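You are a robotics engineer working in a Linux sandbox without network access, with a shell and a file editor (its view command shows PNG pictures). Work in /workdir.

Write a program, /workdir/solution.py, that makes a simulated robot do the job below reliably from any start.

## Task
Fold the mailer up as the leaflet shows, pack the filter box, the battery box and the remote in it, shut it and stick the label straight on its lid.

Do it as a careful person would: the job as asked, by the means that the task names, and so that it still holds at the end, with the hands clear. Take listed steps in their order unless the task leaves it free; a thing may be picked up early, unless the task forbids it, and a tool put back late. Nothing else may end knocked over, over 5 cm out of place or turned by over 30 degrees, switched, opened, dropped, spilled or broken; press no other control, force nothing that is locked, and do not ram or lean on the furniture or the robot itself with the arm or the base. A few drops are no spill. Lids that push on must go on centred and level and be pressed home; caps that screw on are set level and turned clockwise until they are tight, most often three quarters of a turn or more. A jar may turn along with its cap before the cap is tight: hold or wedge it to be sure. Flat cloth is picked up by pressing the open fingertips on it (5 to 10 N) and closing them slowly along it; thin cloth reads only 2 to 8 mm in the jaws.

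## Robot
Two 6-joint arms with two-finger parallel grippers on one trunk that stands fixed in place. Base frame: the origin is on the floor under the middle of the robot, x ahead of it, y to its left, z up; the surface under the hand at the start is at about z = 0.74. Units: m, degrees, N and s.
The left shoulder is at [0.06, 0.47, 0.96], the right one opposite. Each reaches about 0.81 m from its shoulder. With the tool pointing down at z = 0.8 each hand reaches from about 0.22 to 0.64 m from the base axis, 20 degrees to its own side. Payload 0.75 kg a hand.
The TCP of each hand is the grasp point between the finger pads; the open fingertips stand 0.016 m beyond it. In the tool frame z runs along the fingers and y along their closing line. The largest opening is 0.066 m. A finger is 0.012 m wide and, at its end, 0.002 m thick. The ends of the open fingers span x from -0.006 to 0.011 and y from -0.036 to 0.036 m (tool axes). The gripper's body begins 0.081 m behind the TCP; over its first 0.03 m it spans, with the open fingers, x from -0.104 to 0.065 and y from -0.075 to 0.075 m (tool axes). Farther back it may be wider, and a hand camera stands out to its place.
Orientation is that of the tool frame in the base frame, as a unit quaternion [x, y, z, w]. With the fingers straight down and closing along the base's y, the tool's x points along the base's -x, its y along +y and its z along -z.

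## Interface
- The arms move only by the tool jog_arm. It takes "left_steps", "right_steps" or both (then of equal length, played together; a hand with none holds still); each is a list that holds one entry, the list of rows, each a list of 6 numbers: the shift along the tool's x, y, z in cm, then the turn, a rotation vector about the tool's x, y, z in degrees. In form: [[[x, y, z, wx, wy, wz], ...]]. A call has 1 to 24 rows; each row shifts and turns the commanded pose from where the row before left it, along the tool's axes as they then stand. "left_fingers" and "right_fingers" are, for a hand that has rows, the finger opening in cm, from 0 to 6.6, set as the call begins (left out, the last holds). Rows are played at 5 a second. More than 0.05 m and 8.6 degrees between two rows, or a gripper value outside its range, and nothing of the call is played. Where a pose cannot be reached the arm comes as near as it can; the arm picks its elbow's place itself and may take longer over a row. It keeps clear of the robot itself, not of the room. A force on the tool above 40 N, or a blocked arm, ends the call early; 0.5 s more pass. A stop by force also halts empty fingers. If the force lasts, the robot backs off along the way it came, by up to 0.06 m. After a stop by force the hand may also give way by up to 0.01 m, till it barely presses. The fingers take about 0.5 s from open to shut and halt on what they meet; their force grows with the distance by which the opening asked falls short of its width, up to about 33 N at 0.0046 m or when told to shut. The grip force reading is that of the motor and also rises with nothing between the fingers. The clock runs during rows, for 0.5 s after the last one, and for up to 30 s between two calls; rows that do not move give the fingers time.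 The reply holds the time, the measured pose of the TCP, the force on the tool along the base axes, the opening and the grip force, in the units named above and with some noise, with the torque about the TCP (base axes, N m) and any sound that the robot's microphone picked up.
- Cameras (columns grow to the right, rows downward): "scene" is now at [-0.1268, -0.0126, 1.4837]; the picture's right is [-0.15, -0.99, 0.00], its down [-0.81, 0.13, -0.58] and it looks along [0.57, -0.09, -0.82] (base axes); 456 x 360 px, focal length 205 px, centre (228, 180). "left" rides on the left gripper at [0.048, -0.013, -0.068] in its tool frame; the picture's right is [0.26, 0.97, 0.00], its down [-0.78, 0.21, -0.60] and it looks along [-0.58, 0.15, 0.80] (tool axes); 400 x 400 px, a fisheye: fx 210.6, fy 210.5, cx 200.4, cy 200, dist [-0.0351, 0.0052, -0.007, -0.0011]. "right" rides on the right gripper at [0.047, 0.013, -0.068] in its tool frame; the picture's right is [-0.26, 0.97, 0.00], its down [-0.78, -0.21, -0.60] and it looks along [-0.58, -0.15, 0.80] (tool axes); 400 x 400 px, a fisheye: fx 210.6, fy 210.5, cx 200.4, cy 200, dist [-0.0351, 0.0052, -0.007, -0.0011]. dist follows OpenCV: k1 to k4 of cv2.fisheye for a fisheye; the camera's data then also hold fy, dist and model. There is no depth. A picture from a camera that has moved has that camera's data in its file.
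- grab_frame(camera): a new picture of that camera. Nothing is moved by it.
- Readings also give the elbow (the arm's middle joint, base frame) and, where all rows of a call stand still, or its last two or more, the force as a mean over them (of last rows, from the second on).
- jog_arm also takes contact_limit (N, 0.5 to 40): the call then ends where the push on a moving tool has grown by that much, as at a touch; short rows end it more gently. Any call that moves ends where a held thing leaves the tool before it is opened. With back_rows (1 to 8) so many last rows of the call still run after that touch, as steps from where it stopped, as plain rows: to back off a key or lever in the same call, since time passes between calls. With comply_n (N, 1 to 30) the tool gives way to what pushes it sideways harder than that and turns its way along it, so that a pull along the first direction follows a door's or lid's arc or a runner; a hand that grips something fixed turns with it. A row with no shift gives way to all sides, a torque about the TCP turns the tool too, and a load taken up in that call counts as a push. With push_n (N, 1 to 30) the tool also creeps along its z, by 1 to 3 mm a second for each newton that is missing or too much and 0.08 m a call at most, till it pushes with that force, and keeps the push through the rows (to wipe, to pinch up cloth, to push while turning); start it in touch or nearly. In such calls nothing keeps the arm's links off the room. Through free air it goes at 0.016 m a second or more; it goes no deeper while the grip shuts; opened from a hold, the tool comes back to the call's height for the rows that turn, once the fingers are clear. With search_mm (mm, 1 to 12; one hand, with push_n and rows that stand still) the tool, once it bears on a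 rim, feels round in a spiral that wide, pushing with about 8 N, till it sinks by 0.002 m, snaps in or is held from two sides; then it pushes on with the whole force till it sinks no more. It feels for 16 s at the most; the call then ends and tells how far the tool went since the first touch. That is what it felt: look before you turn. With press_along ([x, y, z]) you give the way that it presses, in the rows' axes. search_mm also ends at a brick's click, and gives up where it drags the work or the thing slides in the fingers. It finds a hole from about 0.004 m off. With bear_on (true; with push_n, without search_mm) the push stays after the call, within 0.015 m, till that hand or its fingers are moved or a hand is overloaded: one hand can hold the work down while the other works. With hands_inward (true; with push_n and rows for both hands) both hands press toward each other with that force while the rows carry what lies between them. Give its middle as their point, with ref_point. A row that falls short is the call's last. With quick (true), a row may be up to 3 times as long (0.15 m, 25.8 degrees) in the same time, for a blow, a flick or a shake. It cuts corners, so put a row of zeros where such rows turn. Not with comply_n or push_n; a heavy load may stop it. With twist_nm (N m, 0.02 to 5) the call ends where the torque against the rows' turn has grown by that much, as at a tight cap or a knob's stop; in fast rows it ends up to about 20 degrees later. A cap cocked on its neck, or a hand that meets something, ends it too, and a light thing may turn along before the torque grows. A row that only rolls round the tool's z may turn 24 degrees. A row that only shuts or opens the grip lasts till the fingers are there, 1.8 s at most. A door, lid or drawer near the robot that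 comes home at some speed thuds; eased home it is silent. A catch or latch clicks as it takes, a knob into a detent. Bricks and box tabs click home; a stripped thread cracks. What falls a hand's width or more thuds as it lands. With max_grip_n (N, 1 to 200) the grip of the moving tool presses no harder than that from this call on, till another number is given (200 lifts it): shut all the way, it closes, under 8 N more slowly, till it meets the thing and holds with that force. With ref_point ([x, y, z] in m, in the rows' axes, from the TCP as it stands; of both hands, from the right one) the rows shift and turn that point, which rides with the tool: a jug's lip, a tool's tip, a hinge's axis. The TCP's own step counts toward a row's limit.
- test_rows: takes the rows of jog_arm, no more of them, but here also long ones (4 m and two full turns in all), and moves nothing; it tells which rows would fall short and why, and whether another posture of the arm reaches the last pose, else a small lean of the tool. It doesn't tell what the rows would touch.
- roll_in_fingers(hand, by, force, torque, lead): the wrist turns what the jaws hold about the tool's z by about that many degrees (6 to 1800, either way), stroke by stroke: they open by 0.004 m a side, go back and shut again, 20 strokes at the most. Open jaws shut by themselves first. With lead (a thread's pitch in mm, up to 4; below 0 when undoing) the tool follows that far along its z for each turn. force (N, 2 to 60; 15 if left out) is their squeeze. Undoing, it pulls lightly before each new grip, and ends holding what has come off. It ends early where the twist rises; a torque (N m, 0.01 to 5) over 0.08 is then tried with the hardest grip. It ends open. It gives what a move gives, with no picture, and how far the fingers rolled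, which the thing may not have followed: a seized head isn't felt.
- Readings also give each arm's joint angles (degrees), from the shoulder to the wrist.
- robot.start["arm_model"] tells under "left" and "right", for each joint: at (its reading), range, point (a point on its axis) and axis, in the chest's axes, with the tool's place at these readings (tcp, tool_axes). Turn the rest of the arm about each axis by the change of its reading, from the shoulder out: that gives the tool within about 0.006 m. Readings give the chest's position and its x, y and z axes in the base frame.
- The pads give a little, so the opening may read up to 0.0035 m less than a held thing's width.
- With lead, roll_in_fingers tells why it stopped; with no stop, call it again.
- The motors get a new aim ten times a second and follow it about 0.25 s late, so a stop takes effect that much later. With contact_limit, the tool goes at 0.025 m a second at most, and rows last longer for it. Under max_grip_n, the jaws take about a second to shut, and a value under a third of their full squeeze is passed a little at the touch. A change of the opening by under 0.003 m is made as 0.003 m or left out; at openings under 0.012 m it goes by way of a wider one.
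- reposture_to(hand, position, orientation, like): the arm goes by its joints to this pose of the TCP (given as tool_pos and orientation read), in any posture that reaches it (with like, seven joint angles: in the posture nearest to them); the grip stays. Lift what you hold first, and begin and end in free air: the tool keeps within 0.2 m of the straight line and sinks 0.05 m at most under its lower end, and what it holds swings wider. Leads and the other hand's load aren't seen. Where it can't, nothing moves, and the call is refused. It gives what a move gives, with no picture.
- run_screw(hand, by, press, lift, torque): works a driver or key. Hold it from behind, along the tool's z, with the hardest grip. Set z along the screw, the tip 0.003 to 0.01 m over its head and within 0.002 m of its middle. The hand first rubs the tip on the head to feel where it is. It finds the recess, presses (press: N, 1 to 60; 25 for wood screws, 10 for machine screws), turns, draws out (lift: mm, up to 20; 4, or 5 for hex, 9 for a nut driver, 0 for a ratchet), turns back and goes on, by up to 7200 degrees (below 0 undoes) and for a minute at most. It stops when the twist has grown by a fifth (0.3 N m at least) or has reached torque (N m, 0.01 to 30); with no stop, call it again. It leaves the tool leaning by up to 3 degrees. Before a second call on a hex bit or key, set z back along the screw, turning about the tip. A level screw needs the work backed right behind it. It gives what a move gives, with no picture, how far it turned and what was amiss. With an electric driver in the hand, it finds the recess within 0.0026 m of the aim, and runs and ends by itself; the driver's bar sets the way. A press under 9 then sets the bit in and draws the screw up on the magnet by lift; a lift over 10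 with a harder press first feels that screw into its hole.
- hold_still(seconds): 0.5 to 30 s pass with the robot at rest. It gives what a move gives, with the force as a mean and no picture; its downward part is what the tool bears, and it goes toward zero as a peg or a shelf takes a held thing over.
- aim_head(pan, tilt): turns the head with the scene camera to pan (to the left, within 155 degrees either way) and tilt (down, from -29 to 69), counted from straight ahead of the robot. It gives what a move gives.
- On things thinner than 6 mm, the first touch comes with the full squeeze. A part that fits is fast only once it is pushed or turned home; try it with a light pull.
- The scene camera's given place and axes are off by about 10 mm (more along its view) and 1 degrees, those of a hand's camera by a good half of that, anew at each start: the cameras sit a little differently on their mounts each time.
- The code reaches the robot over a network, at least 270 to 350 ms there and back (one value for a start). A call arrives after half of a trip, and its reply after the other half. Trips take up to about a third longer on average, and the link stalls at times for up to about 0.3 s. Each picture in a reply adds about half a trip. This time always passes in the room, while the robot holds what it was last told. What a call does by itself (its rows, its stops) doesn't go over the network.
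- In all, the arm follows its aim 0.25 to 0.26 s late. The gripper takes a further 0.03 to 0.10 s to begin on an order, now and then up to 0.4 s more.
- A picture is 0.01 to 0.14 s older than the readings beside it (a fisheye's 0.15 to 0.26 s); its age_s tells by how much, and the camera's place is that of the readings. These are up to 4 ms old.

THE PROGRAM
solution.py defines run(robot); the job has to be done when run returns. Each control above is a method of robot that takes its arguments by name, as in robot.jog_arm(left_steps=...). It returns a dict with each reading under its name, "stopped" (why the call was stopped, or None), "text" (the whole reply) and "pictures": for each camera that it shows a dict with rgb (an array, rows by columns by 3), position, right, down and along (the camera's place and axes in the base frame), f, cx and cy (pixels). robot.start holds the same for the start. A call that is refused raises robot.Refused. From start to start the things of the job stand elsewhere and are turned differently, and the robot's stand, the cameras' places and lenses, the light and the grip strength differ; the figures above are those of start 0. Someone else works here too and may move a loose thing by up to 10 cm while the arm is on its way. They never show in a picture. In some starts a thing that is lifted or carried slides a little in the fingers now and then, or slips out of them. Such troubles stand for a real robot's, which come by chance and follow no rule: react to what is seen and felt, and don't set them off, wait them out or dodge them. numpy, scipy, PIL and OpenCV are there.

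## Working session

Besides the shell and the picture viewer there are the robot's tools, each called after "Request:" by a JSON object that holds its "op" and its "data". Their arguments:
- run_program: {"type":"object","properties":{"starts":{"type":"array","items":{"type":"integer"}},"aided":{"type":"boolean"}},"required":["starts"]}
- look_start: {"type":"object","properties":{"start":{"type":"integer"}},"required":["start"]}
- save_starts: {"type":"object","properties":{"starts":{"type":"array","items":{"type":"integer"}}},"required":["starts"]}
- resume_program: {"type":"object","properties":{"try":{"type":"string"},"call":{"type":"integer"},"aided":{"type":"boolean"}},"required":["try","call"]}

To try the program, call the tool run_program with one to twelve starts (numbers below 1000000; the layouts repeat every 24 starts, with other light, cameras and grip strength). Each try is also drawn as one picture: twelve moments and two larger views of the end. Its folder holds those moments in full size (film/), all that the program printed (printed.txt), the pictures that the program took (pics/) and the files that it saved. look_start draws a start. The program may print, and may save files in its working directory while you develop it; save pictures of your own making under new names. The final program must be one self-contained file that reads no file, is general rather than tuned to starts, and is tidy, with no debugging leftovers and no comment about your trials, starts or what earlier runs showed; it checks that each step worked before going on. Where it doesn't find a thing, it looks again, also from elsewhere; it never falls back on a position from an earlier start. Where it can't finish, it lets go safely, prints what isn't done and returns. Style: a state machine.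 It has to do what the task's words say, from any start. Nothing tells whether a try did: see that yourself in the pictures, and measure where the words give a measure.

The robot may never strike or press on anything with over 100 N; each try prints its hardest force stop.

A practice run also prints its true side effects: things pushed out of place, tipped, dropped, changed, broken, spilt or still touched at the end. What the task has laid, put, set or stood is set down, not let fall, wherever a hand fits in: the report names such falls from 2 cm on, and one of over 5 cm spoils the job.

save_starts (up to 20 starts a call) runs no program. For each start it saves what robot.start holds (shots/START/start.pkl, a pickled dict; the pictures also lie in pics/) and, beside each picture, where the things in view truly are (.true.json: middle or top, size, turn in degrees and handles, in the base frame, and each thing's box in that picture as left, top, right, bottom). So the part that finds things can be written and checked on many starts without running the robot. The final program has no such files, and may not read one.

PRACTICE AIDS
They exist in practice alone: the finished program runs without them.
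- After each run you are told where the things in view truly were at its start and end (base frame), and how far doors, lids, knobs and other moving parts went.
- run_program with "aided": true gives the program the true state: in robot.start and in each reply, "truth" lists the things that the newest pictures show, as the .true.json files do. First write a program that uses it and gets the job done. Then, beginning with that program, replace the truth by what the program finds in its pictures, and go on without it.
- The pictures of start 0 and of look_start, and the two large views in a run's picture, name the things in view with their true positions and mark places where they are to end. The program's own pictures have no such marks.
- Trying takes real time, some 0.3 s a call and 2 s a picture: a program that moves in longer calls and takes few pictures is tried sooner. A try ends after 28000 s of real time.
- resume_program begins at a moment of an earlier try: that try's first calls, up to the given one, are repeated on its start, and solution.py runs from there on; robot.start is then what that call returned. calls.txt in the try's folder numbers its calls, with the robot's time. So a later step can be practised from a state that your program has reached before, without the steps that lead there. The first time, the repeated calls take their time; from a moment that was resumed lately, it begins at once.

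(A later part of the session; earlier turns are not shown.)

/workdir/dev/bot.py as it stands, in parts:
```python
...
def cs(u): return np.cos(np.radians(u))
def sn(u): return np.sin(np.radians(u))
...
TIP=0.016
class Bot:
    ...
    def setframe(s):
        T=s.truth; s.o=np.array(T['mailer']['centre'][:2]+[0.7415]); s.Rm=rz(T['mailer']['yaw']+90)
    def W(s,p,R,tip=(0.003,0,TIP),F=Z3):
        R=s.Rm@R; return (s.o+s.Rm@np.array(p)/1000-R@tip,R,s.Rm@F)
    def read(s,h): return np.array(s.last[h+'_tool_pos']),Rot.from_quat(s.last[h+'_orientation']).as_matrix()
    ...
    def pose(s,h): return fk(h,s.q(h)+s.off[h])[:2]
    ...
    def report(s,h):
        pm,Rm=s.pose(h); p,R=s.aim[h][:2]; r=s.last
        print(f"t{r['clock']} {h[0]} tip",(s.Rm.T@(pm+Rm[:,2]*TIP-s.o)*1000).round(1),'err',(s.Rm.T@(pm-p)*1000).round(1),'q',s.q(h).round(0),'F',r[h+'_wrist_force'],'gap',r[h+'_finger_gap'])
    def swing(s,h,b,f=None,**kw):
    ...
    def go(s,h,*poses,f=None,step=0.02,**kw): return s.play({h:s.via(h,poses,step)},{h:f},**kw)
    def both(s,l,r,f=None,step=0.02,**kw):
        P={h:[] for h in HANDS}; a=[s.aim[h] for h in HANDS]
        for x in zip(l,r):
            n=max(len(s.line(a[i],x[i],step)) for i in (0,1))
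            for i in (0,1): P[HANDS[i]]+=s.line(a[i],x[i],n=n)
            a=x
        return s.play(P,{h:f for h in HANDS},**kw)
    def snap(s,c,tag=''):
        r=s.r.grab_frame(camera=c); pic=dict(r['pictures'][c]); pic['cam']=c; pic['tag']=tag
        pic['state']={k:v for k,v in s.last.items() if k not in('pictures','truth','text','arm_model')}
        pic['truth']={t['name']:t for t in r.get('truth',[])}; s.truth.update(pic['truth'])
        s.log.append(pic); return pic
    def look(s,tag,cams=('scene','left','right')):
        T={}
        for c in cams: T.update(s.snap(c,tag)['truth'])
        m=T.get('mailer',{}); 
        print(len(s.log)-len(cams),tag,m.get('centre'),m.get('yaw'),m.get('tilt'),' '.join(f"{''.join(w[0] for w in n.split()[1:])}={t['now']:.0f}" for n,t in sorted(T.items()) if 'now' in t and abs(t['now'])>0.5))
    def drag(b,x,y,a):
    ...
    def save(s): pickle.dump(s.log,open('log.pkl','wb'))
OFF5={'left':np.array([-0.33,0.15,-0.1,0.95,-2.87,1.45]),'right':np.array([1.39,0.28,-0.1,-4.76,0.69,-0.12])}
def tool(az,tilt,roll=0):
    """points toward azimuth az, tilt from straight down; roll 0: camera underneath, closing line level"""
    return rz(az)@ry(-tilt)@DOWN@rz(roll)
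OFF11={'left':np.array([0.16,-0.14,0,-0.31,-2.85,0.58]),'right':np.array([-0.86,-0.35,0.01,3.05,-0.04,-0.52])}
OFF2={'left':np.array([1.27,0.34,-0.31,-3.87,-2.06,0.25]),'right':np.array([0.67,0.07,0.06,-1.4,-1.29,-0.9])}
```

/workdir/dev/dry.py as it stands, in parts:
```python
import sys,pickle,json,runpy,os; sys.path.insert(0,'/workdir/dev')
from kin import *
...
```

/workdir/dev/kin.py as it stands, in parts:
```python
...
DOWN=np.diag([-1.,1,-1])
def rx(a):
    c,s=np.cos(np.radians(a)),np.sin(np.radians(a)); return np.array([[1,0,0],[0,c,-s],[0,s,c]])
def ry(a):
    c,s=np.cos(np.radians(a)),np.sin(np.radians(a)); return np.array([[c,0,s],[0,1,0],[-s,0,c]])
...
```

```bash
cd /workdir
cat > solution.py <<'E'
import sys; sys.path.insert(0,'/workdir/dev')
from bot import *
EZ=np.array([0,0,1.])
def run(robot):
    sys.stdout=open("out.txt","w",buffering=1)
    c=[t for t in robot.start['truth'] if t['name']=='mailer'][0]['centre']
    b=Bot(robot,OFF2 if c[1]>0.005 else OFF5 if c[1]>-0.02 else OFF11); W=b.W
    def rep(tag,h='right',cams=None):
        p,R=b.pose(h); print((b.Rm.T@(p+R@(0.003,0,TIP)-b.o)*1000).round(1),b.last[h+'_wrist_force'],end=' '); b.look(tag,cams or [h])
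    def fold(H,d,L,R,hp,HR):
        H=np.array(H,float); d=np.array(d,float)
        b.go('left',W(np.add(hp,[0,0,25]),HR)); b.go('left',W(hp,HR),W(hp,HR,F=(0,0,-12)),step=0.005); b.look('hold',['left']); b.setframe()
        hold=lambda u,f: W(hp,HR,F=d*f*cs(u)*0.7-12*EZ)
        e=lambda u: d*cs(u)+EZ*sn(u)
        arc=lambda u,r,f=0,dn=0,low=0: W(H+e(u)*r+d*2.5-EZ*(1.5+low),R,F=-e(u)*f-EZ*dn)
        b.swing('right',arc(0,L+10,low=-25),f=0); b.go('right',arc(0,L+7),arc(0,L+6,0,2),arc(0,L,1,2),step=0.004)
        U=[0,0,5,10,15,20,25,30,35,40]
        b.both([hold(u,8) for u in U],[arc(u,L-1.5-u*0.1,8,2*(u==0)) for u in U],step=0.003); rep('lift40')
        b.both([hold(0,0)]*3,[arc(40,L),arc(35,L+15),arc(1,L+10)],step=0.006); rep('rel')
        U=range(12,91,6)
        b.both([hold(0,0)]+[hold(u,4) for u in U],[arc(12,L+3,low=L*sn(12))]+[arc(u,L+1-u*0.05,4*cs(u),low=L*sn(12)) for u in U],step=0.004); rep('90')
        r=L*0.7
        over=lambda u,f=0: W(H+e(u)*r+e(u-90)*2,R,F=-EZ*f)
        b.go('right',*[over(u) for u in range(100,151,10)],step=0.005); rep('150')
        b.go('right',*[over(u) for u in range(160,181,10)],over(180,5),step=0.005); rep('180')
        b.go('right',*[over(u) for u in range(170,59,-10)],W(H+e(45)*(L+20),R),step=0.01); rep('rel')
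        return e
    try:
        b.drag(0.39,-0.02,-3)
        HR=tool(-70,35,-90); R=tool(90,5,90)
        b.go('left',W([90,-20,60],HR))
        R0=tool(0,5,0)
        fold([-51.5,-30,0],[-1,0,0],62.5,R0,[90,-25,2],HR)
        b.go('right',W([-110,-30,90],R0)); b.go('left',W([90,-25,30],HR),W([170,40,30],HR)); rep('front',cams=['scene','right'])
        HR=tool(-50,40,-90); R=rx(5)@ry(-20)@DOWN
        b.go('right',W([170,-145,90],R))
        H=np.array([172,-77.3,0])
        e=fold(H,[0,-1,0],53,R,[172,65,2],HR)
        b.go('right',W(H+e(45)*90,R),W(H+e(120)*80,R),W(H+e(140)*45,R))
        for a in (90,70,50,30):
            b.go('right',*[W(H+e(u)*40,R) for u in range(130,a-1,-10)],step=0.008); rep(f'back{a}')
            b.go('right',*[W(H+e(u)*40,R) for u in range(a,131,10)],step=0.008); rep('rel')
    finally: b.save()
E
python dev/dry.py 2
```

```text
['dry.py:26', 'solution.py:38', 'solution.py:24', 'bot.py:85', 'bot.py:39'] Exception('limit right [47.015 70.828 23.642 -4.818 65.468 28.123]')
```

```bash
cd /workdir; sed -i 's/R=rx(5)@ry(-20)@DOWN/R=rx(5)@ry(-38)@DOWN/; s/b.drag(0.39,-0.02,-3)/b.drag(0.385,-0.02,-3)/' solution.py; python dev/dry.py 2;python dev/dry.py 11
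```

```text
dry ok
dry ok
```

Request:
{"op": "run_program", "data": {"starts": [2,11], "aided": true}}

```text
start 2: the program ran to its end; ended at 144 s after 70 calls; force stops 0; side effects: spares mailer lid is still touched; picture: runs/016_start2/film.png
truly, at the start (base frame, m): mailer middle [0.347, 0.01, 0.741], turned -69.0 degrees; filter box middle [0.444, 0.343, 0.756], turned 108.0 degrees; mailer inside top [0.351, 0.011, 0.743], turned -69.0 degrees; battery box middle [0.368, 0.319, 0.756], turned 115.0 degrees; remote middle [0.518, 0.367, 0.756], turned 102.0 degrees; label middle [0.389, -0.322, 0.815], turned -76.0 degrees; order board middle [0.449, 0.345, 0.744], turned 108.0 degrees; mailer left lid wing middle [0.465, 0.162, 0.741], turned to 0.0 degrees (shut 90.0, open 0.0); mailer left back ear middle [0.385, 0.139, 0.741], turned to 0.0 degrees (shut 90.0, open 0.0); mailer front wall middle [0.27, -0.02, 0.741], turned to 0.0 degrees (shut 90.0, open 0.0); mailer left inner wall middle [0.28, 0.186, 0.741], turned to -0.0 degrees (shut 90.0, open 0.0); mailer left front ear middle [0.233, 0.081, 0.741], turned to -0.0 degrees (shut 90.0, open 0.0); mailer left wall top middle [0.292, 0.154, 0.741], turned to -0.0 degrees (shut 90.0, open 0.0); mailer right front ear middle [0.309, -0.12, 0.741], turned to -0.0 degrees (shut 90.0, open 0.0); mailer left outer wall middle [0.304, 0.122, 0.741], turned to -0.0 degrees (shut 90.0, open 0.0); mailer right outer wall middle [0.39, -0.102, 0.741], turned to -0.0 degrees (shut 90.0, open 0.0)
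truly, at the end (base frame, m): mailer middle [0.383, -0.006, 0.742], turned -91.0 degrees; filter box middle [0.444, 0.343, 0.756], turned 108.0 degrees; mailer inside top [0.387, -0.006, 0.743], turned -91.0 degrees; battery box middle [0.368, 0.319, 0.756], turned 115.0 degrees; remote middle [0.518, 0.367, 0.756], turned 102.0 degrees; label middle [0.389, -0.322, 0.815], turned -76.0 degrees; mailer left lid wing middle [0.55, 0.09, 0.742], turned to 0.0 degrees (shut 90.0, open 0.0); mailer right lid wing middle [0.546, -0.11, 0.742], turned to 1.7 degrees (shut 90.0, open 0.0); mailer lid middle [0.548, -0.01, 0.741], turned to 0.0 degrees (shut 90.0, open 0.0); mailer left back ear middle [0.467, 0.099, 0.742], turned to 0.0 degrees (shut 90.0, open 0.0); mailer back wall middle [0.467, -0.008, 0.742], turned to -0.0 degrees (shut 90.0, open 0.0); mailer right back ear middle [0.463, -0.116, 0.742], turned to 0.0 degrees (shut 90.0, open 0.0); mailer tuck flap middle [0.626, -0.011, 0.742], turned to 0.0 degrees (shut 90.0, open 0.0); mailer left outer wall middle [0.386, 0.114, 0.742], turned to 0.1 degrees (shut 90.0, open 0.0); mailer right outer wall middle [0.381, -0.126, 0.742], turned to 0.1 degrees (shut 90.0, open 0.0); mailer left inner wall middle [0.387, 0.182, 0.742], turned to -0.0 degrees (shut 90.0, open 0.0)
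truly, parts that move: mailer left lid wing turns from 90 (shut) to 0 (open) degrees: 0 at the start, 0 to 0 on the way, 0 at the end; mailer left back ear turns from 90 (shut) to 0 (open) degrees: 0 at the start, 0 to 0 on the way, 0 at the end; mailer front wall turns from 90 (shut) to 0 (open) degrees: 0 at the start, 0 to 0.3 on the way, 0.3 at the end; mailer left inner wall turns from 90 (shut) to 0 (open) degrees: -0 at the start, -0 to -0 on the way, -0 at the end; mailer left front ear turns from 90 (shut) to 0 (open) degrees: -0 at the start, -0 to -0 on the way, 0 at the end; mailer left wall top turns from 90 (shut) to 0 (open) degrees: -0 at the start, -0 to -0 on the way, 0 at the end; mailer right front ear turns from 90 (shut) to 0 (open) degrees: -0 at the start, -0 to -0 on the way, 0 at the end; mailer left outer wall turns from 90 (shut) to 0 (open) degrees: -0 at the start, -0 to 0.1 on the way, 0.1 at the end

start 11: the program ran to its end; ended at 150 s after 70 calls; force stops 0; side effects: spares mailer lid is still touched; picture: runs/016_start11/film.png
truly, at the start (base frame, m): mailer middle [0.331, -0.056, 0.741], turned -89.0 degrees; filter box middle [0.424, 0.338, 0.756], turned 163.0 degrees; mailer inside top [0.335, -0.056, 0.743], turned -89.0 degrees; battery box middle [0.401, 0.262, 0.756], turned 170.0 degrees; remote middle [0.447, 0.412, 0.756], turned 157.0 degrees; label middle [0.311, -0.388, 0.815], turned -56.0 degrees; mailer back wall middle [0.414, -0.054, 0.741], turned to -0.0 degrees (shut 90.0, open 0.0); mailer front wall middle [0.248, -0.058, 0.741], turned to 0.0 degrees (shut 90.0, open 0.0); mailer left outer wall middle [0.328, 0.064, 0.741], turned to -0.0 degrees (shut 90.0, open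 0.0); mailer left back ear middle [0.41, 0.053, 0.741], turned to 0.0 degrees (shut 90.0, open 0.0); mailer right outer wall middle [0.334, -0.176, 0.741], turned to -0.0 degrees (shut 90.0, open 0.0); mailer right back ear middle [0.415, -0.162, 0.741], turned to 0.0 degrees (shut 90.0, open 0.0); mailer left front ear middle [0.247, 0.05, 0.741], turned to -0.0 degrees (shut 90.0, open 0.0); mailer lid middle [0.495, -0.052, 0.741], turned to -0.0 degrees (shut 90.0, open 0.0); mailer left wall top middle [0.328, 0.099, 0.741], turned to -0.0 degrees (shut 90.0, open 0.0); mailer right front ear middle [0.252, -0.165, 0.741], turned to -0.0 degrees (shut 90.0, open 0.0)
truly, at the end (base frame, m): mailer middle [0.388, -0.019, 0.742], turned -90.0 degrees; filter box middle [0.424, 0.338, 0.756], turned 163.0 degrees; mailer inside top [0.392, -0.019, 0.743], turned -90.0 degrees; battery box middle [0.401, 0.262, 0.756], turned 170.0 degrees; remote middle [0.447, 0.412, 0.756], turned 157.0 degrees; label middle [0.311, -0.388, 0.815], turned -56.0 degrees; mailer left lid wing middle [0.552, 0.081, 0.742], turned to 0.1 degrees (shut 90.0, open 0.0); mailer right lid wing middle [0.552, -0.113, 0.757], turned to 43.1 degrees (shut 90.0, open 0.0); mailer lid middle [0.552, -0.019, 0.741], turned to 0.0 degrees (shut 90.0, open 0.0); mailer left back ear middle [0.469, 0.088, 0.742], turned to 0.1 degrees (shut 90.0, open 0.0); mailer right back ear middle [0.469, -0.127, 0.742], turned to 0.0 degrees (shut 90.0, open 0.0); mailer back wall middle [0.471, -0.019, 0.742], turned to -0.0 degrees (shut 90.0, open 0.0); mailer tuck flap middle [0.63, -0.019, 0.742], turned to 0.4 degrees (shut 90.0, open 0.0); mailer left outer wall middle [0.388, 0.101, 0.742],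 turned to 0.1 degrees (shut 90.0, open 0.0); mailer right outer wall middle [0.388, -0.139, 0.742], turned to 0.0 degrees (shut 90.0, open 0.0); mailer left wall top middle [0.388, 0.136, 0.742], turned to 0.0 degrees (shut 90.0, open 0.0)
truly, parts that move: mailer back wall turns from 90 (shut) to 0 (open) degrees: -0 at the start, -0 to -0 on the way, -0 at the end; mailer front wall turns from 90 (shut) to 0 (open) degrees: 0 at the start, 0 to 0.8 on the way, 0.7 at the end; mailer left outer wall turns from 90 (shut) to 0 (open) degrees: -0 at the start, -0 to 0.1 on the way, 0.1 at the end; mailer left back ear turns from 90 (shut) to 0 (open) degrees: 0 at the start, 0 to 0.1 on the way, 0.1 at the end; mailer right outer wall turns from 90 (shut) to 0 (open) degrees: -0 at the start, -0 to 0.2 on the way, 0 at the end; mailer right back ear turns from 90 (shut) to 0 (open) degrees: 0 at the start, 0 to 0.1 on the way, 0 at the end; mailer left front ear turns from 90 (shut) to 0 (open) degrees: -0 at the start, -0 to -0 on the way, 0 at the end; mailer lid turns from 90 (shut) to 0 (open) degrees: -0 at the start, -0 to 0.1 on the way, 0 at the end
```

```bash
cd /workdir; tail -n +5 runs/016_start*/out.txt
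```

```text
==> runs/016_start11/out.txt <==
0 dragged [0.379, -0.025, 0.742] -92.0 0 
3 hold [0.379, -0.025, 0.742] -92.0 0 
[-91.2 -35.4  28.9] [-1.3, -1.9, -8.3] 4 lift40 [0.379, -0.026, 0.742] -92.0 0 fw=1
[-126.6  -31.6   -1.1] [2.8, 4.1, 10.5] 5 rel [0.379, -0.026, 0.742] -92.0 0 fw=1
[-54.5 -30.8  42.1] [-9.3, -14.3, 2.4] 6 90 [0.379, -0.026, 0.742] -92.0 0 fw=1
[-15.4 -30.9  21. ] [-9.9, -12.4, 4.5] 7 150 [0.379, -0.026, 0.742] -92.0 0 fw=1
[ -4.1 -23.8  15.2] [-0.2, 6.0, 18.4] 8 180 [0.383, -0.023, 0.742] -92.0 0 fw=1
[-108.9  -30.7   56.2] [7.7, 15.2, -6.5] 9 rel [0.383, -0.023, 0.742] -92.0 0 fw=1
[-110.5  -30.    88.4] [1.5, 2.0, -7.3] 10 front [0.379, -0.022, 0.742] -92.0 0 fw=1
12 hold [0.38, -0.023, 0.742] -92.0 0 
[ 171.5 -127.9   15. ] [-0.9, -11.5, -8.6] 13 lift40 [0.378, -0.016, 0.742] -94.0 0 rlw=12
[ 172.6 -141.5    4.1] [-5.8, 1.1, 13.9] 14 rel [0.379, -0.016, 0.742] -94.0 0 
[187.6 -90.8  51.8] [-10.1, -17.5, 16.2] 15 90 [0.388, -0.019, 0.742] -90.0 0 rlw=66
[175.4 -49.3  19.8] [-12.5, -15.4, 7.5] 16 150 [0.388, -0.019, 0.742] -90.0 0 rlw=145
[178.3 -41.5   9.7] [2.0, 2.4, 14.9] 17 180 [0.388, -0.019, 0.742] -90.0 0 rlw=172
[ 172.7 -128.5   48.1] [11.6, 11.8, -8.7] 18 rel [0.388, -0.019, 0.742] -90.0 0 rlw=96
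[171.7 -77.   37.5] [13.1, 16.1, -7.8] 19 back90 [0.388, -0.019, 0.742] -90.0 0 rlw=66
[173.9 -51.9  28.2] [-13.2, -14.9, 4.5] 20 rel [0.388, -0.019, 0.742] -90.0 0 rlw=77
[171.9 -90.2  36.2] [11.8, 14.3, -9.3] 21 back70 [0.388, -0.019, 0.742] -90.0 0 rlw=49
[172.  -52.5  27.9] [-12.5, -16.0, 4.3] 22 rel [0.388, -0.019, 0.742] -90.0 0 rlw=75
[ 172.4 -102.    28.7] [12.5, 13.1, -7.0] 23 back50 [0.388, -0.019, 0.742] -90.0 0 rlw=30
[172.9 -51.9  28.3] [-12.8, -16.0, 4.8] 24 rel [0.388, -0.019, 0.742] -90.0 0 rlw=60
[ 171.3 -111.3   18.7] [2.5, 3.4, 4.7] 25 back30 [0.388, -0.019, 0.742] -90.0 0 rlw=13
[172.6 -53.   27.1] [-12.3, -15.0, 5.3] 26 rel [0.388, -0.019, 0.742] -90.0 0 rlw=43

==> runs/016_start2/out.txt <==
0 dragged [0.382, -0.019, 0.742] -89.0 0 
3 hold [0.382, -0.019, 0.742] -89.0 0 
[-92.2 -35.6  29.9] [-3.1, -3.6, -7.8] 4 lift40 [0.382, -0.019, 0.742] -90.0 0 
[-125.9  -31.3   -0.6] [1.9, 3.3, 8.8] 5 rel [0.382, -0.019, 0.742] -90.0 0 
[-54.2 -31.   42.8] [-10.2, -14.5, 1.3] 6 90 [0.383, -0.019, 0.742] -90.0 0 
[-15.5 -30.7  23.3] [-9.9, -12.0, 4.4] 7 150 [0.383, -0.019, 0.742] -90.0 0 
[ -3.7 -24.8  14.8] [-3.7, -0.5, 17.2] 8 180 [0.388, -0.016, 0.742] -89.0 0 
[-109.3  -29.9   57.9] [8.1, 14.5, -6.6] 9 rel [0.388, -0.016, 0.742] -89.0 0 
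[-110.2  -28.9   91.7] [0.4, -1.3, -8.5] 10 front [0.384, -0.014, 0.742] -90.0 0 
12 hold [0.384, -0.015, 0.742] -90.0 0 
[ 163.6 -109.1   22.5] [-2.1, -3.2, -7.4] 13 lift40 [0.382, -0.006, 0.742] -91.0 0 
[ 170.2 -142.7    1.9] [1.6, 3.2, 6.8] 14 rel [0.383, -0.006, 0.742] -91.0 0 
[171.4 -80.4  35.4] [-14.0, -14.6, 4.7] 15 90 [0.383, -0.006, 0.742] -91.0 0 rlw=2
[170.2 -46.9  18.8] [-13.8, -16.0, 5.7] 16 150 [0.383, -0.006, 0.742] -91.0 0 rlw=2
[172.6 -40.4   5.1] [-5.0, -8.2, 9.6] 17 180 [0.383, -0.006, 0.742] -91.0 0 rlw=2
[ 172.  -128.7   51.7] [12.2, 12.8, -7.1] 18 rel [0.383, -0.006, 0.742] -91.0 0 rlw=2
[171.5 -77.3  40. ] [15.6, 16.0, -7.4] 19 back90 [0.383, -0.006, 0.742] -91.0 0 rlw=2
[170.7 -52.6  28.4] [-14.3, -15.9, 4.7] 20 rel [0.383, -0.006, 0.742] -91.0 0 rlw=2
[171.8 -90.2  36.8] [14.4, 14.6, -8.0] 21 back70 [0.383, -0.006, 0.742] -91.0 0 rlw=2
[170.4 -52.   29.3] [-14.9, -17.0, 4.6] 22 rel [0.383, -0.006, 0.742] -91.0 0 rlw=2
[ 170.8 -103.5   30.5] [14.2, 14.4, -7.7] 23 back50 [0.383, -0.006, 0.742] -91.0 0 rlw=2
[169.9 -52.1  27.5] [-14.1, -16.8, 4.3] 24 rel [0.383, -0.006, 0.742] -91.0 0 rlw=2
[ 169.7 -112.4   16.5] [1.6, 2.5, 3.3] 25 back30 [0.383, -0.006, 0.742] -91.0 0 rlw=2
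[169.4 -52.   27.3] [-14.6, -15.5, 4.1] 26 rel [0.383, -0.006, 0.742] -91.0 0 rlw=2
```

```bash
cd /workdir
cat > solution.py <<'E'
import sys; sys.path.insert(0,'/workdir/dev')
from bot import *
EZ=np.array([0,0,1.])
def run(robot):
    sys.stdout=open("out.txt","w",buffering=1)
    c=[t for t in robot.start['truth'] if t['name']=='mailer'][0]['centre']
    b=Bot(robot,OFF2 if c[1]>0.005 else OFF5 if c[1]>-0.02 else OFF11); W=b.W
    try:
        b.drag(0.39,-0.01,-3)
        HR=tool(-70,35,-90); hp=[60,-30,2]
        b.go('left',W([60,-30,60],HR))
        H=np.array([-51.5,-30,0]); d=np.array([-1.,0,0]); L=62.5
        b.go('left',W(np.add(hp,[0,0,15]),HR)); b.go('left',W(hp,HR),W(hp,HR,F=(0,0,-18)),step=0.005)
        e=lambda u: d*cs(u)+EZ*sn(u)
        for tilt,f,push in [(0,0,8),(10,0,8),(20,0,8),(30,0,8),(5,6.6,8),(15,6.6,8),(25,6.6,8),(10,0,4),(5,6.6,4),(15,6.6,4),(10,0,13),(15,6.6,13)]:
            print('---',tilt,f,push); b.snap('scene'); b.setframe()
            R=tool(0,tilt,90); t=(0.003,-0.033 if f else 0.002,TIP); z0=-1.5+(2 if f else 4)*sn(tilt)
            def rep(tag):
                p,R=b.pose('right'); print((b.Rm.T@(p+R@t-b.o)*1000).round(1),b.last['right_wrist_force'],end=' '); b.look(tag,['right'])
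            hold=lambda u,f: W(hp,HR,F=d*f*cs(u)*0.4-18*EZ)
            arc=lambda u,r,f=0,dn=0,up=0: W(H+e(u)*r+EZ*(z0+up),R,t,F=-e(u)*f-EZ*dn)
            b.swing('right',arc(0,L+10,up=25),f=f); b.go('right',arc(0,L+7),arc(0,L+6,0,2),arc(0,L-1,1,2),step=0.004)
            b.both([hold(0,push)],[arc(0,L-1,push,2)]); rep('push')
            for U in ([3,6],[10,15],[20,25]):
                b.both([hold(u,push) for u in U],[arc(u,L-1-u*0.04,push) for u in U],step=0.003); rep(f'lift{U[-1]}')
            b.both([hold(0,0)]*2,[arc(25,L),arc(25,L+15)],step=0.006)
    finally: b.save()
E
python dev/dry.py 2
```

```text
dry ok
```

Request:
{"op": "run_program", "data": {"starts": [2], "aided": true}}

```text
start 2: the program crashed; ended at 53 s after 29 calls; force stops 0; side effects: spares mailer is still touched; spares mailer back is still touched; picture: runs/017_start2/film.png
truly, at the start (base frame, m): mailer middle [0.347, 0.01, 0.741], turned -69.0 degrees; filter box middle [0.444, 0.343, 0.756], turned 108.0 degrees; mailer inside top [0.351, 0.011, 0.743], turned -69.0 degrees; battery box middle [0.368, 0.319, 0.756], turned 115.0 degrees; remote middle [0.518, 0.367, 0.756], turned 102.0 degrees; label middle [0.389, -0.322, 0.815], turned -76.0 degrees; order board middle [0.449, 0.345, 0.744], turned 108.0 degrees; mailer left lid wing middle [0.465, 0.162, 0.741], turned to 0.0 degrees (shut 90.0, open 0.0); mailer left back ear middle [0.385, 0.139, 0.741], turned to 0.0 degrees (shut 90.0, open 0.0); mailer front wall middle [0.27, -0.02, 0.741], turned to 0.0 degrees (shut 90.0, open 0.0); mailer left inner wall middle [0.28, 0.186, 0.741], turned to -0.0 degrees (shut 90.0, open 0.0); mailer left front ear middle [0.233, 0.081, 0.741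], turned to -0.0 degrees (shut 90.0, open 0.0); mailer left wall top middle [0.292, 0.154, 0.741], turned to -0.0 degrees (shut 90.0, open 0.0); mailer right front ear middle [0.309, -0.12, 0.741], turned to -0.0 degrees (shut 90.0, open 0.0); mailer left outer wall middle [0.304, 0.122, 0.741], turned to -0.0 degrees (shut 90.0, open 0.0); mailer right outer wall middle [0.39, -0.102, 0.741], turned to -0.0 degrees (shut 90.0, open 0.0)
truly, at the end (base frame, m): mailer middle [0.386, -0.01, 0.742], turned -89.0 degrees; filter box middle [0.444, 0.343, 0.756], turned 108.0 degrees; mailer inside top [0.39, -0.01, 0.743], turned -89.0 degrees; battery box middle [0.368, 0.319, 0.756], turned 115.0 degrees; remote middle [0.518, 0.367, 0.756], turned 102.0 degrees; mailer back wall middle [0.47, -0.008, 0.741], turned to 0.0 degrees (shut 90.0, open 0.0); mailer front wall middle [0.304, -0.011, 0.742], turned to 1.0 degrees (shut 90.0, open 0.0); mailer right back ear middle [0.469, -0.116, 0.742], turned to 0.0 degrees (shut 90.0, open 0.0); mailer right front ear middle [0.306, -0.118, 0.742], turned to 0.0 degrees (shut 90.0, open 0.0); mailer right outer wall middle [0.388, -0.13, 0.742], turned to 0.0 degrees (shut 90.0, open 0.0); mailer lid middle [0.551, -0.007, 0.741], turned to 0.0 degrees (shut 90.0, open 0.0); mailer left back ear middle [0.466, 0.099, 0.742], turned to 0.0 degrees (shut 90.0, open 0.0); mailer right lid wing middle [0.552, -0.107, 0.742], turned to 0.0 degrees (shut 90.0, open 0.0); mailer right wall top middle [0.389, -0.164, 0.742], turned to 0.0 degrees (shut 90.0, open 0.0); mailer left outer wall middle [0.385, 0.11, 0.742], turned to 0.0 degrees (shut 90.0, open 0.0); mailer left front ear middle [0.303, 0.097, 0.742], turned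 to 0.0 degrees (shut 90.0, open 0.0)
truly, parts that move: mailer left lid wing turns from 90 (shut) to 0 (open) degrees: 0 at the start, 0 to 0 on the way, 0 at the end; mailer left back ear turns from 90 (shut) to 0 (open) degrees: 0 at the start, 0 to 0 on the way, 0 at the end; mailer front wall turns from 90 (shut) to 0 (open) degrees: 0 at the start, 0 to 1.2 on the way, 1 at the end; mailer left inner wall turns from 90 (shut) to 0 (open) degrees: -0 at the start, -0 to -0 on the way, 0 at the end; mailer left front ear turns from 90 (shut) to 0 (open) degrees: -0 at the start, -0 to -0 on the way, 0 at the end; mailer left wall top turns from 90 (shut) to 0 (open) degrees: -0 at the start, -0 to -0 on the way, 0 at the end; mailer right front ear turns from 90 (shut) to 0 (open) degrees: -0 at the start, -0 to -0 on the way, 0 at the end; mailer left outer wall turns from 90 (shut) to 0 (open) degrees: -0 at the start, -0 to -0 on the way, 0 at the end
Traceback (most recent call last):
  File "solution.py", line 22, in run
    b.swing('right',arc(0,L+10,up=25),f=f); b.go('right',arc(0,L+7),arc(0,L+6,0,2),arc(0,L-1,1,2),step=0.004)
                                            ~~~~^^^^^^^^^^^^^^^^^^^^^^^^^^^^^^^^^^^^^^^^^^^^^^^^^^^^^^^^^^^^^
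  File "/workdir/dev/bot.py", line 85, in go
    def go(s,h,*poses,f=None,step=0.02,**kw): return s.play({h:s.via(h,poses,step)},{h:f},**kw)
                                                     ~~~~~~^^^^^^^^^^^^^^^^^^^^^^^^^^^^^^^^^^^^
  File "/workdir/dev/bot.py", line 58, in play
    raise Exception('stopped')
Exception: stopped
```

```bash
cd /workdir; tail -n +5 runs/017_start*/out.txt
```

```text
0 dragged [0.387, -0.009, 0.742] -89.0 0 
--- 0 0 8
[-111.5  -29.3   -1.2] [-9.7, -5.5, 0.8] 4 push [0.387, -0.009, 0.742] -89.0 0 
[-110.6  -32.7    2.7] [-7.6, -4.1, -2.7] 5 lift6 [0.387, -0.009, 0.742] -89.0 0 fw=1
[-101.5  -32.4   13.6] [0.3, 3.0, -8.7] 6 lift15 [0.387, -0.01, 0.742] -89.0 0 fw=1
[-98.1 -34.1  20.1] [-1.9, -2.4, -7.9] 7 lift25 [0.386, -0.009, 0.741] -89.0 0 fw=1
--- 10 0 8
   ! ["right hand out of reach, approached as far as the arm can: row 4 (row 4: the arm would meet the robot's body; short by 0.003 m and 0.0 degrees)"]
```

```bash
cd /workdir; python - <<'E'
s=open('solution.py').read()
s=s.replace("b.drag(0.39,-0.01,-3)","b.drag(0.435,0.0,-3)").replace("[(0,0,8),(10,0,8),(20,0,8),(30,0,8),(5,6.6,8),(15,6.6,8),(25,6.6,8),(10,0,4),(5,6.6,4),(15,6.6,4),(10,0,13),(15,6.6,13)]","[(4,6.6,8),(15,6.6,8),(25,6.6,8),(4,6.6,4),(15,6.6,4),(4,6.6,13),(15,6.6,13),(10,0,8),(10,0,13),(18,0,8),(18,0,13)]")
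open('solution.py','w').write(s)
E
python dev/dry.py 2
```

```text
dry ok
```

Request:
{"op": "run_program", "data": {"starts": [2], "aided": true}}

```text
start 2: the program ran to its end; ended at 227 s after 149 calls; force stops 0; side effects: spares mailer is still touched; picture: runs/018_start2/film.png
truly, at the start (base frame, m): mailer middle [0.347, 0.01, 0.741], turned -69.0 degrees; filter box middle [0.444, 0.343, 0.756], turned 108.0 degrees; mailer inside top [0.351, 0.011, 0.743], turned -69.0 degrees; battery box middle [0.368, 0.319, 0.756], turned 115.0 degrees; remote middle [0.518, 0.367, 0.756], turned 102.0 degrees; label middle [0.389, -0.322, 0.815], turned -76.0 degrees; order board middle [0.449, 0.345, 0.744], turned 108.0 degrees; mailer left lid wing middle [0.465, 0.162, 0.741], turned to 0.0 degrees (shut 90.0, open 0.0); mailer left back ear middle [0.385, 0.139, 0.741], turned to 0.0 degrees (shut 90.0, open 0.0); mailer front wall middle [0.27, -0.02, 0.741], turned to 0.0 degrees (shut 90.0, open 0.0); mailer left inner wall middle [0.28, 0.186, 0.741], turned to -0.0 degrees (shut 90.0, open 0.0); mailer left front ear middle [0.233, 0.081, 0.741], turned to -0.0 degrees (shut 90.0, open 0.0); mailer left wall top middle [0.292, 0.154, 0.741], turned to -0.0 degrees (shut 90.0, open 0.0); mailer right front ear middle [0.309, -0.12, 0.741], turned to -0.0 degrees (shut 90.0, open 0.0); mailer left outer wall middle [0.304, 0.122, 0.741], turned to -0.0 degrees (shut 90.0, open 0.0); mailer right outer wall middle [0.39, -0.102, 0.741], turned to -0.0 degrees (shut 90.0, open 0.0)
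truly, at the end (base frame, m): mailer middle [0.474, -0.016, 0.741], turned -88.0 degrees; filter box middle [0.444, 0.343, 0.756], turned 108.0 degrees; mailer inside top [0.478, -0.016, 0.743], turned -88.0 degrees; battery box middle [0.368, 0.319, 0.756], turned 115.0 degrees; remote middle [0.518, 0.367, 0.756], turned 102.0 degrees; label middle [0.389, -0.322, 0.815], turned -76.0 degrees; mailer back wall middle [0.557, -0.014, 0.741], turned to 0.0 degrees (shut 90.0, open 0.0); mailer front wall middle [0.391, -0.019, 0.742], turned to 1.1 degrees (shut 90.0, open 0.0); mailer right back ear middle [0.559, -0.121, 0.742], turned to 0.1 degrees (shut 90.0, open 0.0); mailer right front ear middle [0.396, -0.127, 0.742], turned to -0.0 degrees (shut 90.0, open 0.0); mailer right outer wall middle [0.478, -0.136, 0.742], turned to 0.0 degrees (shut 90.0, open 0.0); mailer lid middle [0.638, -0.011, 0.742], turned to 0.0 degrees (shut 90.0, open 0.0); mailer left back ear middle [0.552, 0.094, 0.742], turned to 0.0 degrees (shut 90.0, open 0.0); mailer right wall top middle [0.479, -0.171, 0.742], turned to -0.0 degrees (shut 90.0, open 0.0); mailer right lid wing middle [0.641, -0.111, 0.742], turned to 0.0 degrees (shut 90.0, open 0.0); mailer left outer wall middle [0.47, 0.103, 0.742], turned to 0.0 degrees (shut 90.0, open 0.0)
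truly, parts that move: mailer left lid wing turns from 90 (shut) to 0 (open) degrees: 0 at the start, 0 to 0 on the way, 0 at the end; mailer left back ear turns from 90 (shut) to 0 (open) degrees: 0 at the start, 0 to 0 on the way, 0 at the end; mailer front wall turns from 90 (shut) to 0 (open) degrees: 0 at the start, 0 to 5.6 on the way, 1.1 at the end; mailer left inner wall turns from 90 (shut) to 0 (open) degrees: -0 at the start, -0 to -0 on the way, 0 at the end; mailer left front ear turns from 90 (shut) to 0 (open) degrees: -0 at the start, -0 to -0 on the way, -0 at the end; mailer left wall top turns from 90 (shut) to 0 (open) degrees: -0 at the start, -0 to -0 on the way, 0 at the end; mailer right front ear turns from 90 (shut) to 0 (open) degrees: -0 at the start, -0 to -0 on the way, -0 at the end; mailer left outer wall turns from 90 (shut) to 0 (open) degrees: -0 at the start, -0 to 0.5 on the way, 0 at the end
```

```bash
cd /workdir; tail -n +5 runs/018_start*/out.txt
```

```text
0 dragged [0.429, 0.0, 0.741] -89.0 0 
--- 4 6.6 8
[-111.8  -29.4   -1.1] [-8.7, -2.2, 0.2] 4 push [0.43, 0.001, 0.742] -89.0 0 
[-109.4  -31.7    3.6] [-5.5, -2.3, -8.3] 5 lift6 [0.433, -0.001, 0.742] -88.0 1 bw=1 fw=2
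[-109.3  -32.5    9.7] [-7.0, -2.4, -8.8] 6 lift15 [0.432, -0.001, 0.744] -88.0 3 bw=3 fw=3
[-108.4  -32.    16.6] [-9.3, -2.8, -8.8] 7 lift25 [0.433, -0.001, 0.746] -88.0 4 bw=4 fw=5 row=1
--- 15 6.6 8
[-110.3  -31.    -0.7] [-13.2, -13.5, 0.9] 9 push [0.435, 0.0, 0.742] -88.0 0 
[-110.3  -31.2    3.4] [-2.0, 2.5, -8.6] 10 lift6 [0.435, -0.001, 0.743] -88.0 1 bw=1 fw=1
[-109.7  -31.1   11. ] [-5.6, 0.0, -9.7] 11 lift15 [0.435, 0.0, 0.744] -88.0 3 bw=3 fw=4 row=1
[-108.5  -31.9   18.1] [-6.6, -3.2, -8.7] 12 lift25 [0.435, 0.0, 0.746] -88.0 5 bw=5 fw=5 row=1
--- 25 6.6 8
[-109.7  -29.8    0.3] [-1.5, 9.9, -4.9] 14 push [0.438, 0.0, 0.742] -89.0 0 
[-104.8  -33.3    7.4] [0.0, 0.8, -7.8] 15 lift6 [0.438, 0.0, 0.742] -89.0 0 fw=1
[-101.7  -34.4   13.2] [-2.3, -2.4, -9.0] 16 lift15 [0.438, 0.0, 0.742] -89.0 0 fw=1
[-99.5 -35.3  21.2] [-2.9, -2.8, -9.1] 17 lift25 [0.438, -0.001, 0.742] -89.0 0 fw=1
--- 4 6.6 4
[-110.3  -31.2   -1.2] [-14.0, -17.7, 4.2] 19 push [0.44, -0.002, 0.742] -88.0 0 fw=1
[-107.5  -31.3    6.8] [0.2, 2.1, -8.1] 20 lift6 [0.44, -0.002, 0.742] -88.0 0 fw=1
[-104.8  -31.6   13.7] [-3.3, -2.3, -9.1] 21 lift15 [0.44, -0.002, 0.741] -88.0 0 fw=1
[-103.7  -33.9   19.9] [-4.6, -3.4, -9.5] 22 lift25 [0.44, -0.002, 0.741] -88.0 0 fw=1
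--- 15 6.6 4
[-111.2  -29.7   -0.6] [-5.9, -2.3, 5.6] 24 push [0.441, -0.002, 0.742] -88.0 0 fw=1
[-108.   -31.4    6.3] [-2.1, -3.9, -8.2] 25 lift6 [0.441, -0.003, 0.741] -88.0 0 fw=1
[-105.5  -32.3   14.5] [-2.7, -3.4, -8.4] 26 lift15 [0.441, -0.003, 0.742] -88.0 0 fw=1
[-102.2  -33.2   23.3] [-2.8, -2.5, -7.2] 27 lift25 [0.442, -0.003, 0.742] -88.0 0 fw=1
--- 4 6.6 13
[-110.3  -30.3   -0.8] [-15.2, -5.4, -6.1] 29 push [0.444, -0.004, 0.742] -88.0 0 fw=1
[-109.2  -30.9    4.3] [-11.3, -4.9, -8.8] 30 lift6 [0.445, -0.004, 0.743] -88.0 1 bw=2 fw=2
[-107.6  -31.9   10.6] [-7.1, 1.9, -8.7] 31 lift15 [0.446, -0.005, 0.744] -88.0 3 bw=3 fw=5
[-107.4  -32.6   16.9] [-10.4, -2.5, -9.5] 32 lift25 [0.446, -0.005, 0.746] -88.0 5 bw=5 fw=6 row=1
--- 15 6.6 13
[-106.8  -31.4    0.5] [-10.3, -1.4, -6.0] 34 push [0.451, -0.006, 0.742] -88.0 0 fw=1
[-106.1  -31.7    5.7] [0.2, 13.7, -8.1] 35 lift6 [0.451, -0.006, 0.742] -88.0 1 bw=1 fw=4
[-105.8  -32.7   11.4] [-8.6, -2.4, -8.8] 36 lift15 [0.452, -0.007, 0.744] -88.0 2 bw=2 fw=5
[-93.1 -38.8  21.4] [-2.7, -2.7, -8.3] 37 lift25 [0.451, -0.007, 0.741] -88.0 0 
--- 10 0 8
[-107.3  -32.2    0.1] [-7.6, -8.1, -0.3] 39 push [0.455, -0.009, 0.742] -88.0 0 fw=1
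[-102.7  -33.8    7.2] [-3.6, -2.8, -8.1] 40 lift6 [0.456, -0.01, 0.741] -87.0 0 fw=1
[-100.9  -34.    14.8] [-3.4, -2.9, -7.5] 41 lift15 [0.456, -0.01, 0.741] -87.0 0 fw=1
[-97.4 -35.7  22.6] [-2.3, -3.8, -7.7] 42 lift25 [0.455, -0.01, 0.741] -87.0 0 fw=1
--- 10 0 13
[-104.9  -31.6    1.2] [-11.1, -6.9, -0.4] 44 push [0.462, -0.011, 0.742] -88.0 0 fw=2
[-97.3 -36.   10.1] [-1.9, -0.2, -6.8] 45 lift6 [0.462, -0.012, 0.741] -87.0 0 fw=1
[-95.5 -37.7  15.6] [-2.2, -2.3, -8.0] 46 lift15 [0.462, -0.012, 0.741] -87.0 0 fw=1
[-92.8 -39.1  20.7] [-3.0, -3.5, -7.6] 47 lift25 [0.462, -0.012, 0.741] -87.0 0 fw=1
--- 18 0 8
[-106.8  -33.     0.2] [-5.1, -5.0, 0.4] 49 push [0.467, -0.015, 0.742] -87.0 0 fw=2
[-104.5  -33.9    6.8] [-2.9, -3.5, -7.0] 50 lift6 [0.467, -0.016, 0.741] -87.0 0 fw=1
[-101.1  -35.6   15.6] [-1.7, -3.3, -8.4] 51 lift15 [0.467, -0.016, 0.741] -87.0 0 fw=1
[-98.4 -35.1  22.9] [-3.0, -2.7, -8.8] 52 lift25 [0.467, -0.016, 0.741] -87.0 0 fw=1
--- 18 0 13
[-105.4  -30.6    2. ] [-5.1, 1.3, -0.4] 54 push [0.473, -0.017, 0.742] -88.0 0 fw=3
[-97.1 -34.9  11.5] [6.0, 12.3, -7.2] 55 lift6 [0.474, -0.017, 0.741] -88.0 0 fw=1
[-95.1 -37.3  17.3] [0.8, -1.6, -7.8] 56 lift15 [0.474, -0.017, 0.741] -88.0 0 fw=1
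[-93.7 -38.2  22.9] [-2.2, -3.4, -8.6] 57 lift25 [0.474, -0.016, 0.741] -88.0 0 fw=1
```

```bash
cd /workdir
cat > solution.py <<'E'
import sys; sys.path.insert(0,'/workdir/dev')
from bot import *
EZ=np.array([0,0,1.])
def run(robot):
    sys.stdout=open("out.txt","w",buffering=1)
    c=[t for t in robot.start['truth'] if t['name']=='mailer'][0]['centre']
    b=Bot(robot,OFF2 if c[1]>0.005 else OFF5 if c[1]>-0.02 else OFF11); W=b.W
    try:
        b.drag(0.372,-0.025,-3)
        b.go('left',W([-70,120,40],tool(-90,45,-90)))
        t=(0.003,0.034,TIP)
        for grip,down,top in [(3,12,25),(5,12,25),(7.5,15,25),(10,18,25),(7.5,15,58)]:
            print('---',grip,down); b.snap('scene'); b.setframe()
            def rep(tag):
                p,R=b.pose('right'); print((b.Rm.T@(p+R@t-b.o)*1000).round(1),b.last['right_wrist_force'],b.last['right_finger_gap'],b.last['right_finger_force'],end=' '); b.look(tag,['left'])
            P=lambda u,z=1.5,dn=0: W([-49,-60,z],tool(0,2.3-u,90),t,F=-EZ*dn)
            b.swing('right',P(0,25),f=6.6,max_grip_n=200); b.go('right',P(0,5),P(0),P(0,dn=down),step=0.004); rep('down')
            b.go('right',*[P(0,dn=down)]*8,f=0,max_grip_n=grip); rep('shut')
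            for u in (6,15,25,40,58):
                if u>top: break
                b.go('right',P(u-3,dn=down),P(u,dn=down)); rep(f'lift{u}')
            b.go('right',P(top),P(top,20),f=6.6,max_grip_n=200); rep('rel')
    finally: b.save()
E
python dev/dry.py 2
```

```text
['dry.py:26', 'solution.py:21', 'bot.py:85', 'bot.py:39'] Exception('limit right [ 49.139  75.632  26.613  23.663 119.646 122.026]')
```

Request:
{"op": "run_program", "data": {"starts": [2], "aided": true}}

```text
start 2: the program crashed; ended at 124 s after 81 calls; force stops 0; side effects: none; picture: runs/019_start2/film.png
truly, at the start (base frame, m): mailer middle [0.347, 0.01, 0.741], turned -69.0 degrees; filter box middle [0.444, 0.343, 0.756], turned 108.0 degrees; mailer inside top [0.351, 0.011, 0.743], turned -69.0 degrees; battery box middle [0.368, 0.319, 0.756], turned 115.0 degrees; remote middle [0.518, 0.367, 0.756], turned 102.0 degrees; label middle [0.389, -0.322, 0.815], turned -76.0 degrees; order board middle [0.449, 0.345, 0.744], turned 108.0 degrees; mailer left lid wing middle [0.465, 0.162, 0.741], turned to 0.0 degrees (shut 90.0, open 0.0); mailer left back ear middle [0.385, 0.139, 0.741], turned to 0.0 degrees (shut 90.0, open 0.0); mailer front wall middle [0.27, -0.02, 0.741], turned to 0.0 degrees (shut 90.0, open 0.0); mailer left inner wall middle [0.28, 0.186, 0.741], turned to -0.0 degrees (shut 90.0, open 0.0); mailer left front ear middle [0.233, 0.081, 0.741], turned to -0.0 degrees (shut 90.0, open 0.0); mailer left wall top middle [0.292, 0.154, 0.741], turned to -0.0 degrees (shut 90.0, open 0.0); mailer right front ear middle [0.309, -0.12, 0.741], turned to -0.0 degrees (shut 90.0, open 0.0); mailer left outer wall middle [0.304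, 0.122, 0.741], turned to -0.0 degrees (shut 90.0, open 0.0); mailer right outer wall middle [0.39, -0.102, 0.741], turned to -0.0 degrees (shut 90.0, open 0.0)
truly, at the end (base frame, m): mailer middle [0.378, -0.016, 0.742], turned -91.0 degrees; mailer inside top [0.382, -0.016, 0.743], turned -91.0 degrees; battery box middle [0.368, 0.319, 0.756], turned 115.0 degrees; label middle [0.389, -0.322, 0.815], turned -76.0 degrees; mailer left front ear middle [0.299, 0.093, 0.747], turned to 0.0 degrees (shut 90.0, open 0.0); mailer right front ear middle [0.295, -0.122, 0.747], turned to 0.2 degrees (shut 90.0, open 0.0); mailer front wall middle [0.296, -0.014, 0.747], turned to 9.9 degrees (shut 90.0, open 0.0); mailer right outer wall middle [0.376, -0.136, 0.742], turned to 0.0 degrees (shut 90.0, open 0.0); mailer left outer wall middle [0.38, 0.104, 0.742], turned to 0.0 degrees (shut 90.0, open 0.0); mailer right wall top middle [0.376, -0.171, 0.742], turned to -0.0 degrees (shut 90.0, open 0.0); mailer left inner wall middle [0.381, 0.173, 0.742], turned to -0.0 degrees (shut 90.0, open 0.0); mailer right inner wall middle [0.375, -0.204, 0.742], turned to -0.0 degrees (shut 90.0, open 0.0); mailer right back ear middle [0.458, -0.124, 0.742], turned to 0.0 degrees (shut 90.0, open 0.0); mailer back wall middle [0.461, -0.017, 0.742], turned to -0.0 degrees (shut 90.0, open 0.0); mailer left back ear middle [0.461, 0.091, 0.742], turned to 0.0 degrees (shut 90.0, open 0.0); mailer right lid wing middle [0.541, -0.118, 0.742], turned to 0.0 degrees (shut 90.0, open 0.0)
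truly, parts that move: mailer left lid wing turns from 90 (shut) to 0 (open) degrees: 0 at the start, 0 to 0 on the way, 0 at the end; mailer left back ear turns from 90 (shut) to 0 (open) degrees: 0 at the start, 0 to 0 on the way, 0 at the end; mailer front wall turns from 90 (shut) to 0 (open) degrees: 0 at the start, 0 to 27.6 on the way, 9.9 at the end; mailer left inner wall turns from 90 (shut) to 0 (open) degrees: -0 at the start, -0 to -0 on the way, -0 at the end; mailer left front ear turns from 90 (shut) to 0 (open) degrees: -0 at the start, -0 to -0 on the way, 0 at the end; mailer left wall top turns from 90 (shut) to 0 (open) degrees: -0 at the start, -0 to -0 on the way, 0 at the end; mailer right front ear turns from 90 (shut) to 0 (open) degrees: -0 at the start, -0 to 0.2 on the way, 0.2 at the end; mailer left outer wall turns from 90 (shut) to 0 (open) degrees: -0 at the start, -0 to 0.1 on the way, 0 at the end
Traceback (most recent call last):
  File "solution.py", line 21, in run
    b.go('right',P(u-3,dn=down),P(u,dn=down)); rep(f'lift{u}')
    ~~~~^^^^^^^^^^^^^^^^^^^^^^^^^^^^^^^^^^^^^
  File "/workdir/dev/bot.py", line 85, in go
    def go(s,h,*poses,f=None,step=0.02,**kw): return s.play({h:s.via(h,poses,step)},{h:f},**kw)
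                                                     ~~~~~~^^^^^^^^^^^^^^^^^^^^^^^^^^^^^^^^^^^^
  File "/workdir/dev/bot.py", line 58, in play
    raise Exception('stopped')
Exception: stopped
```

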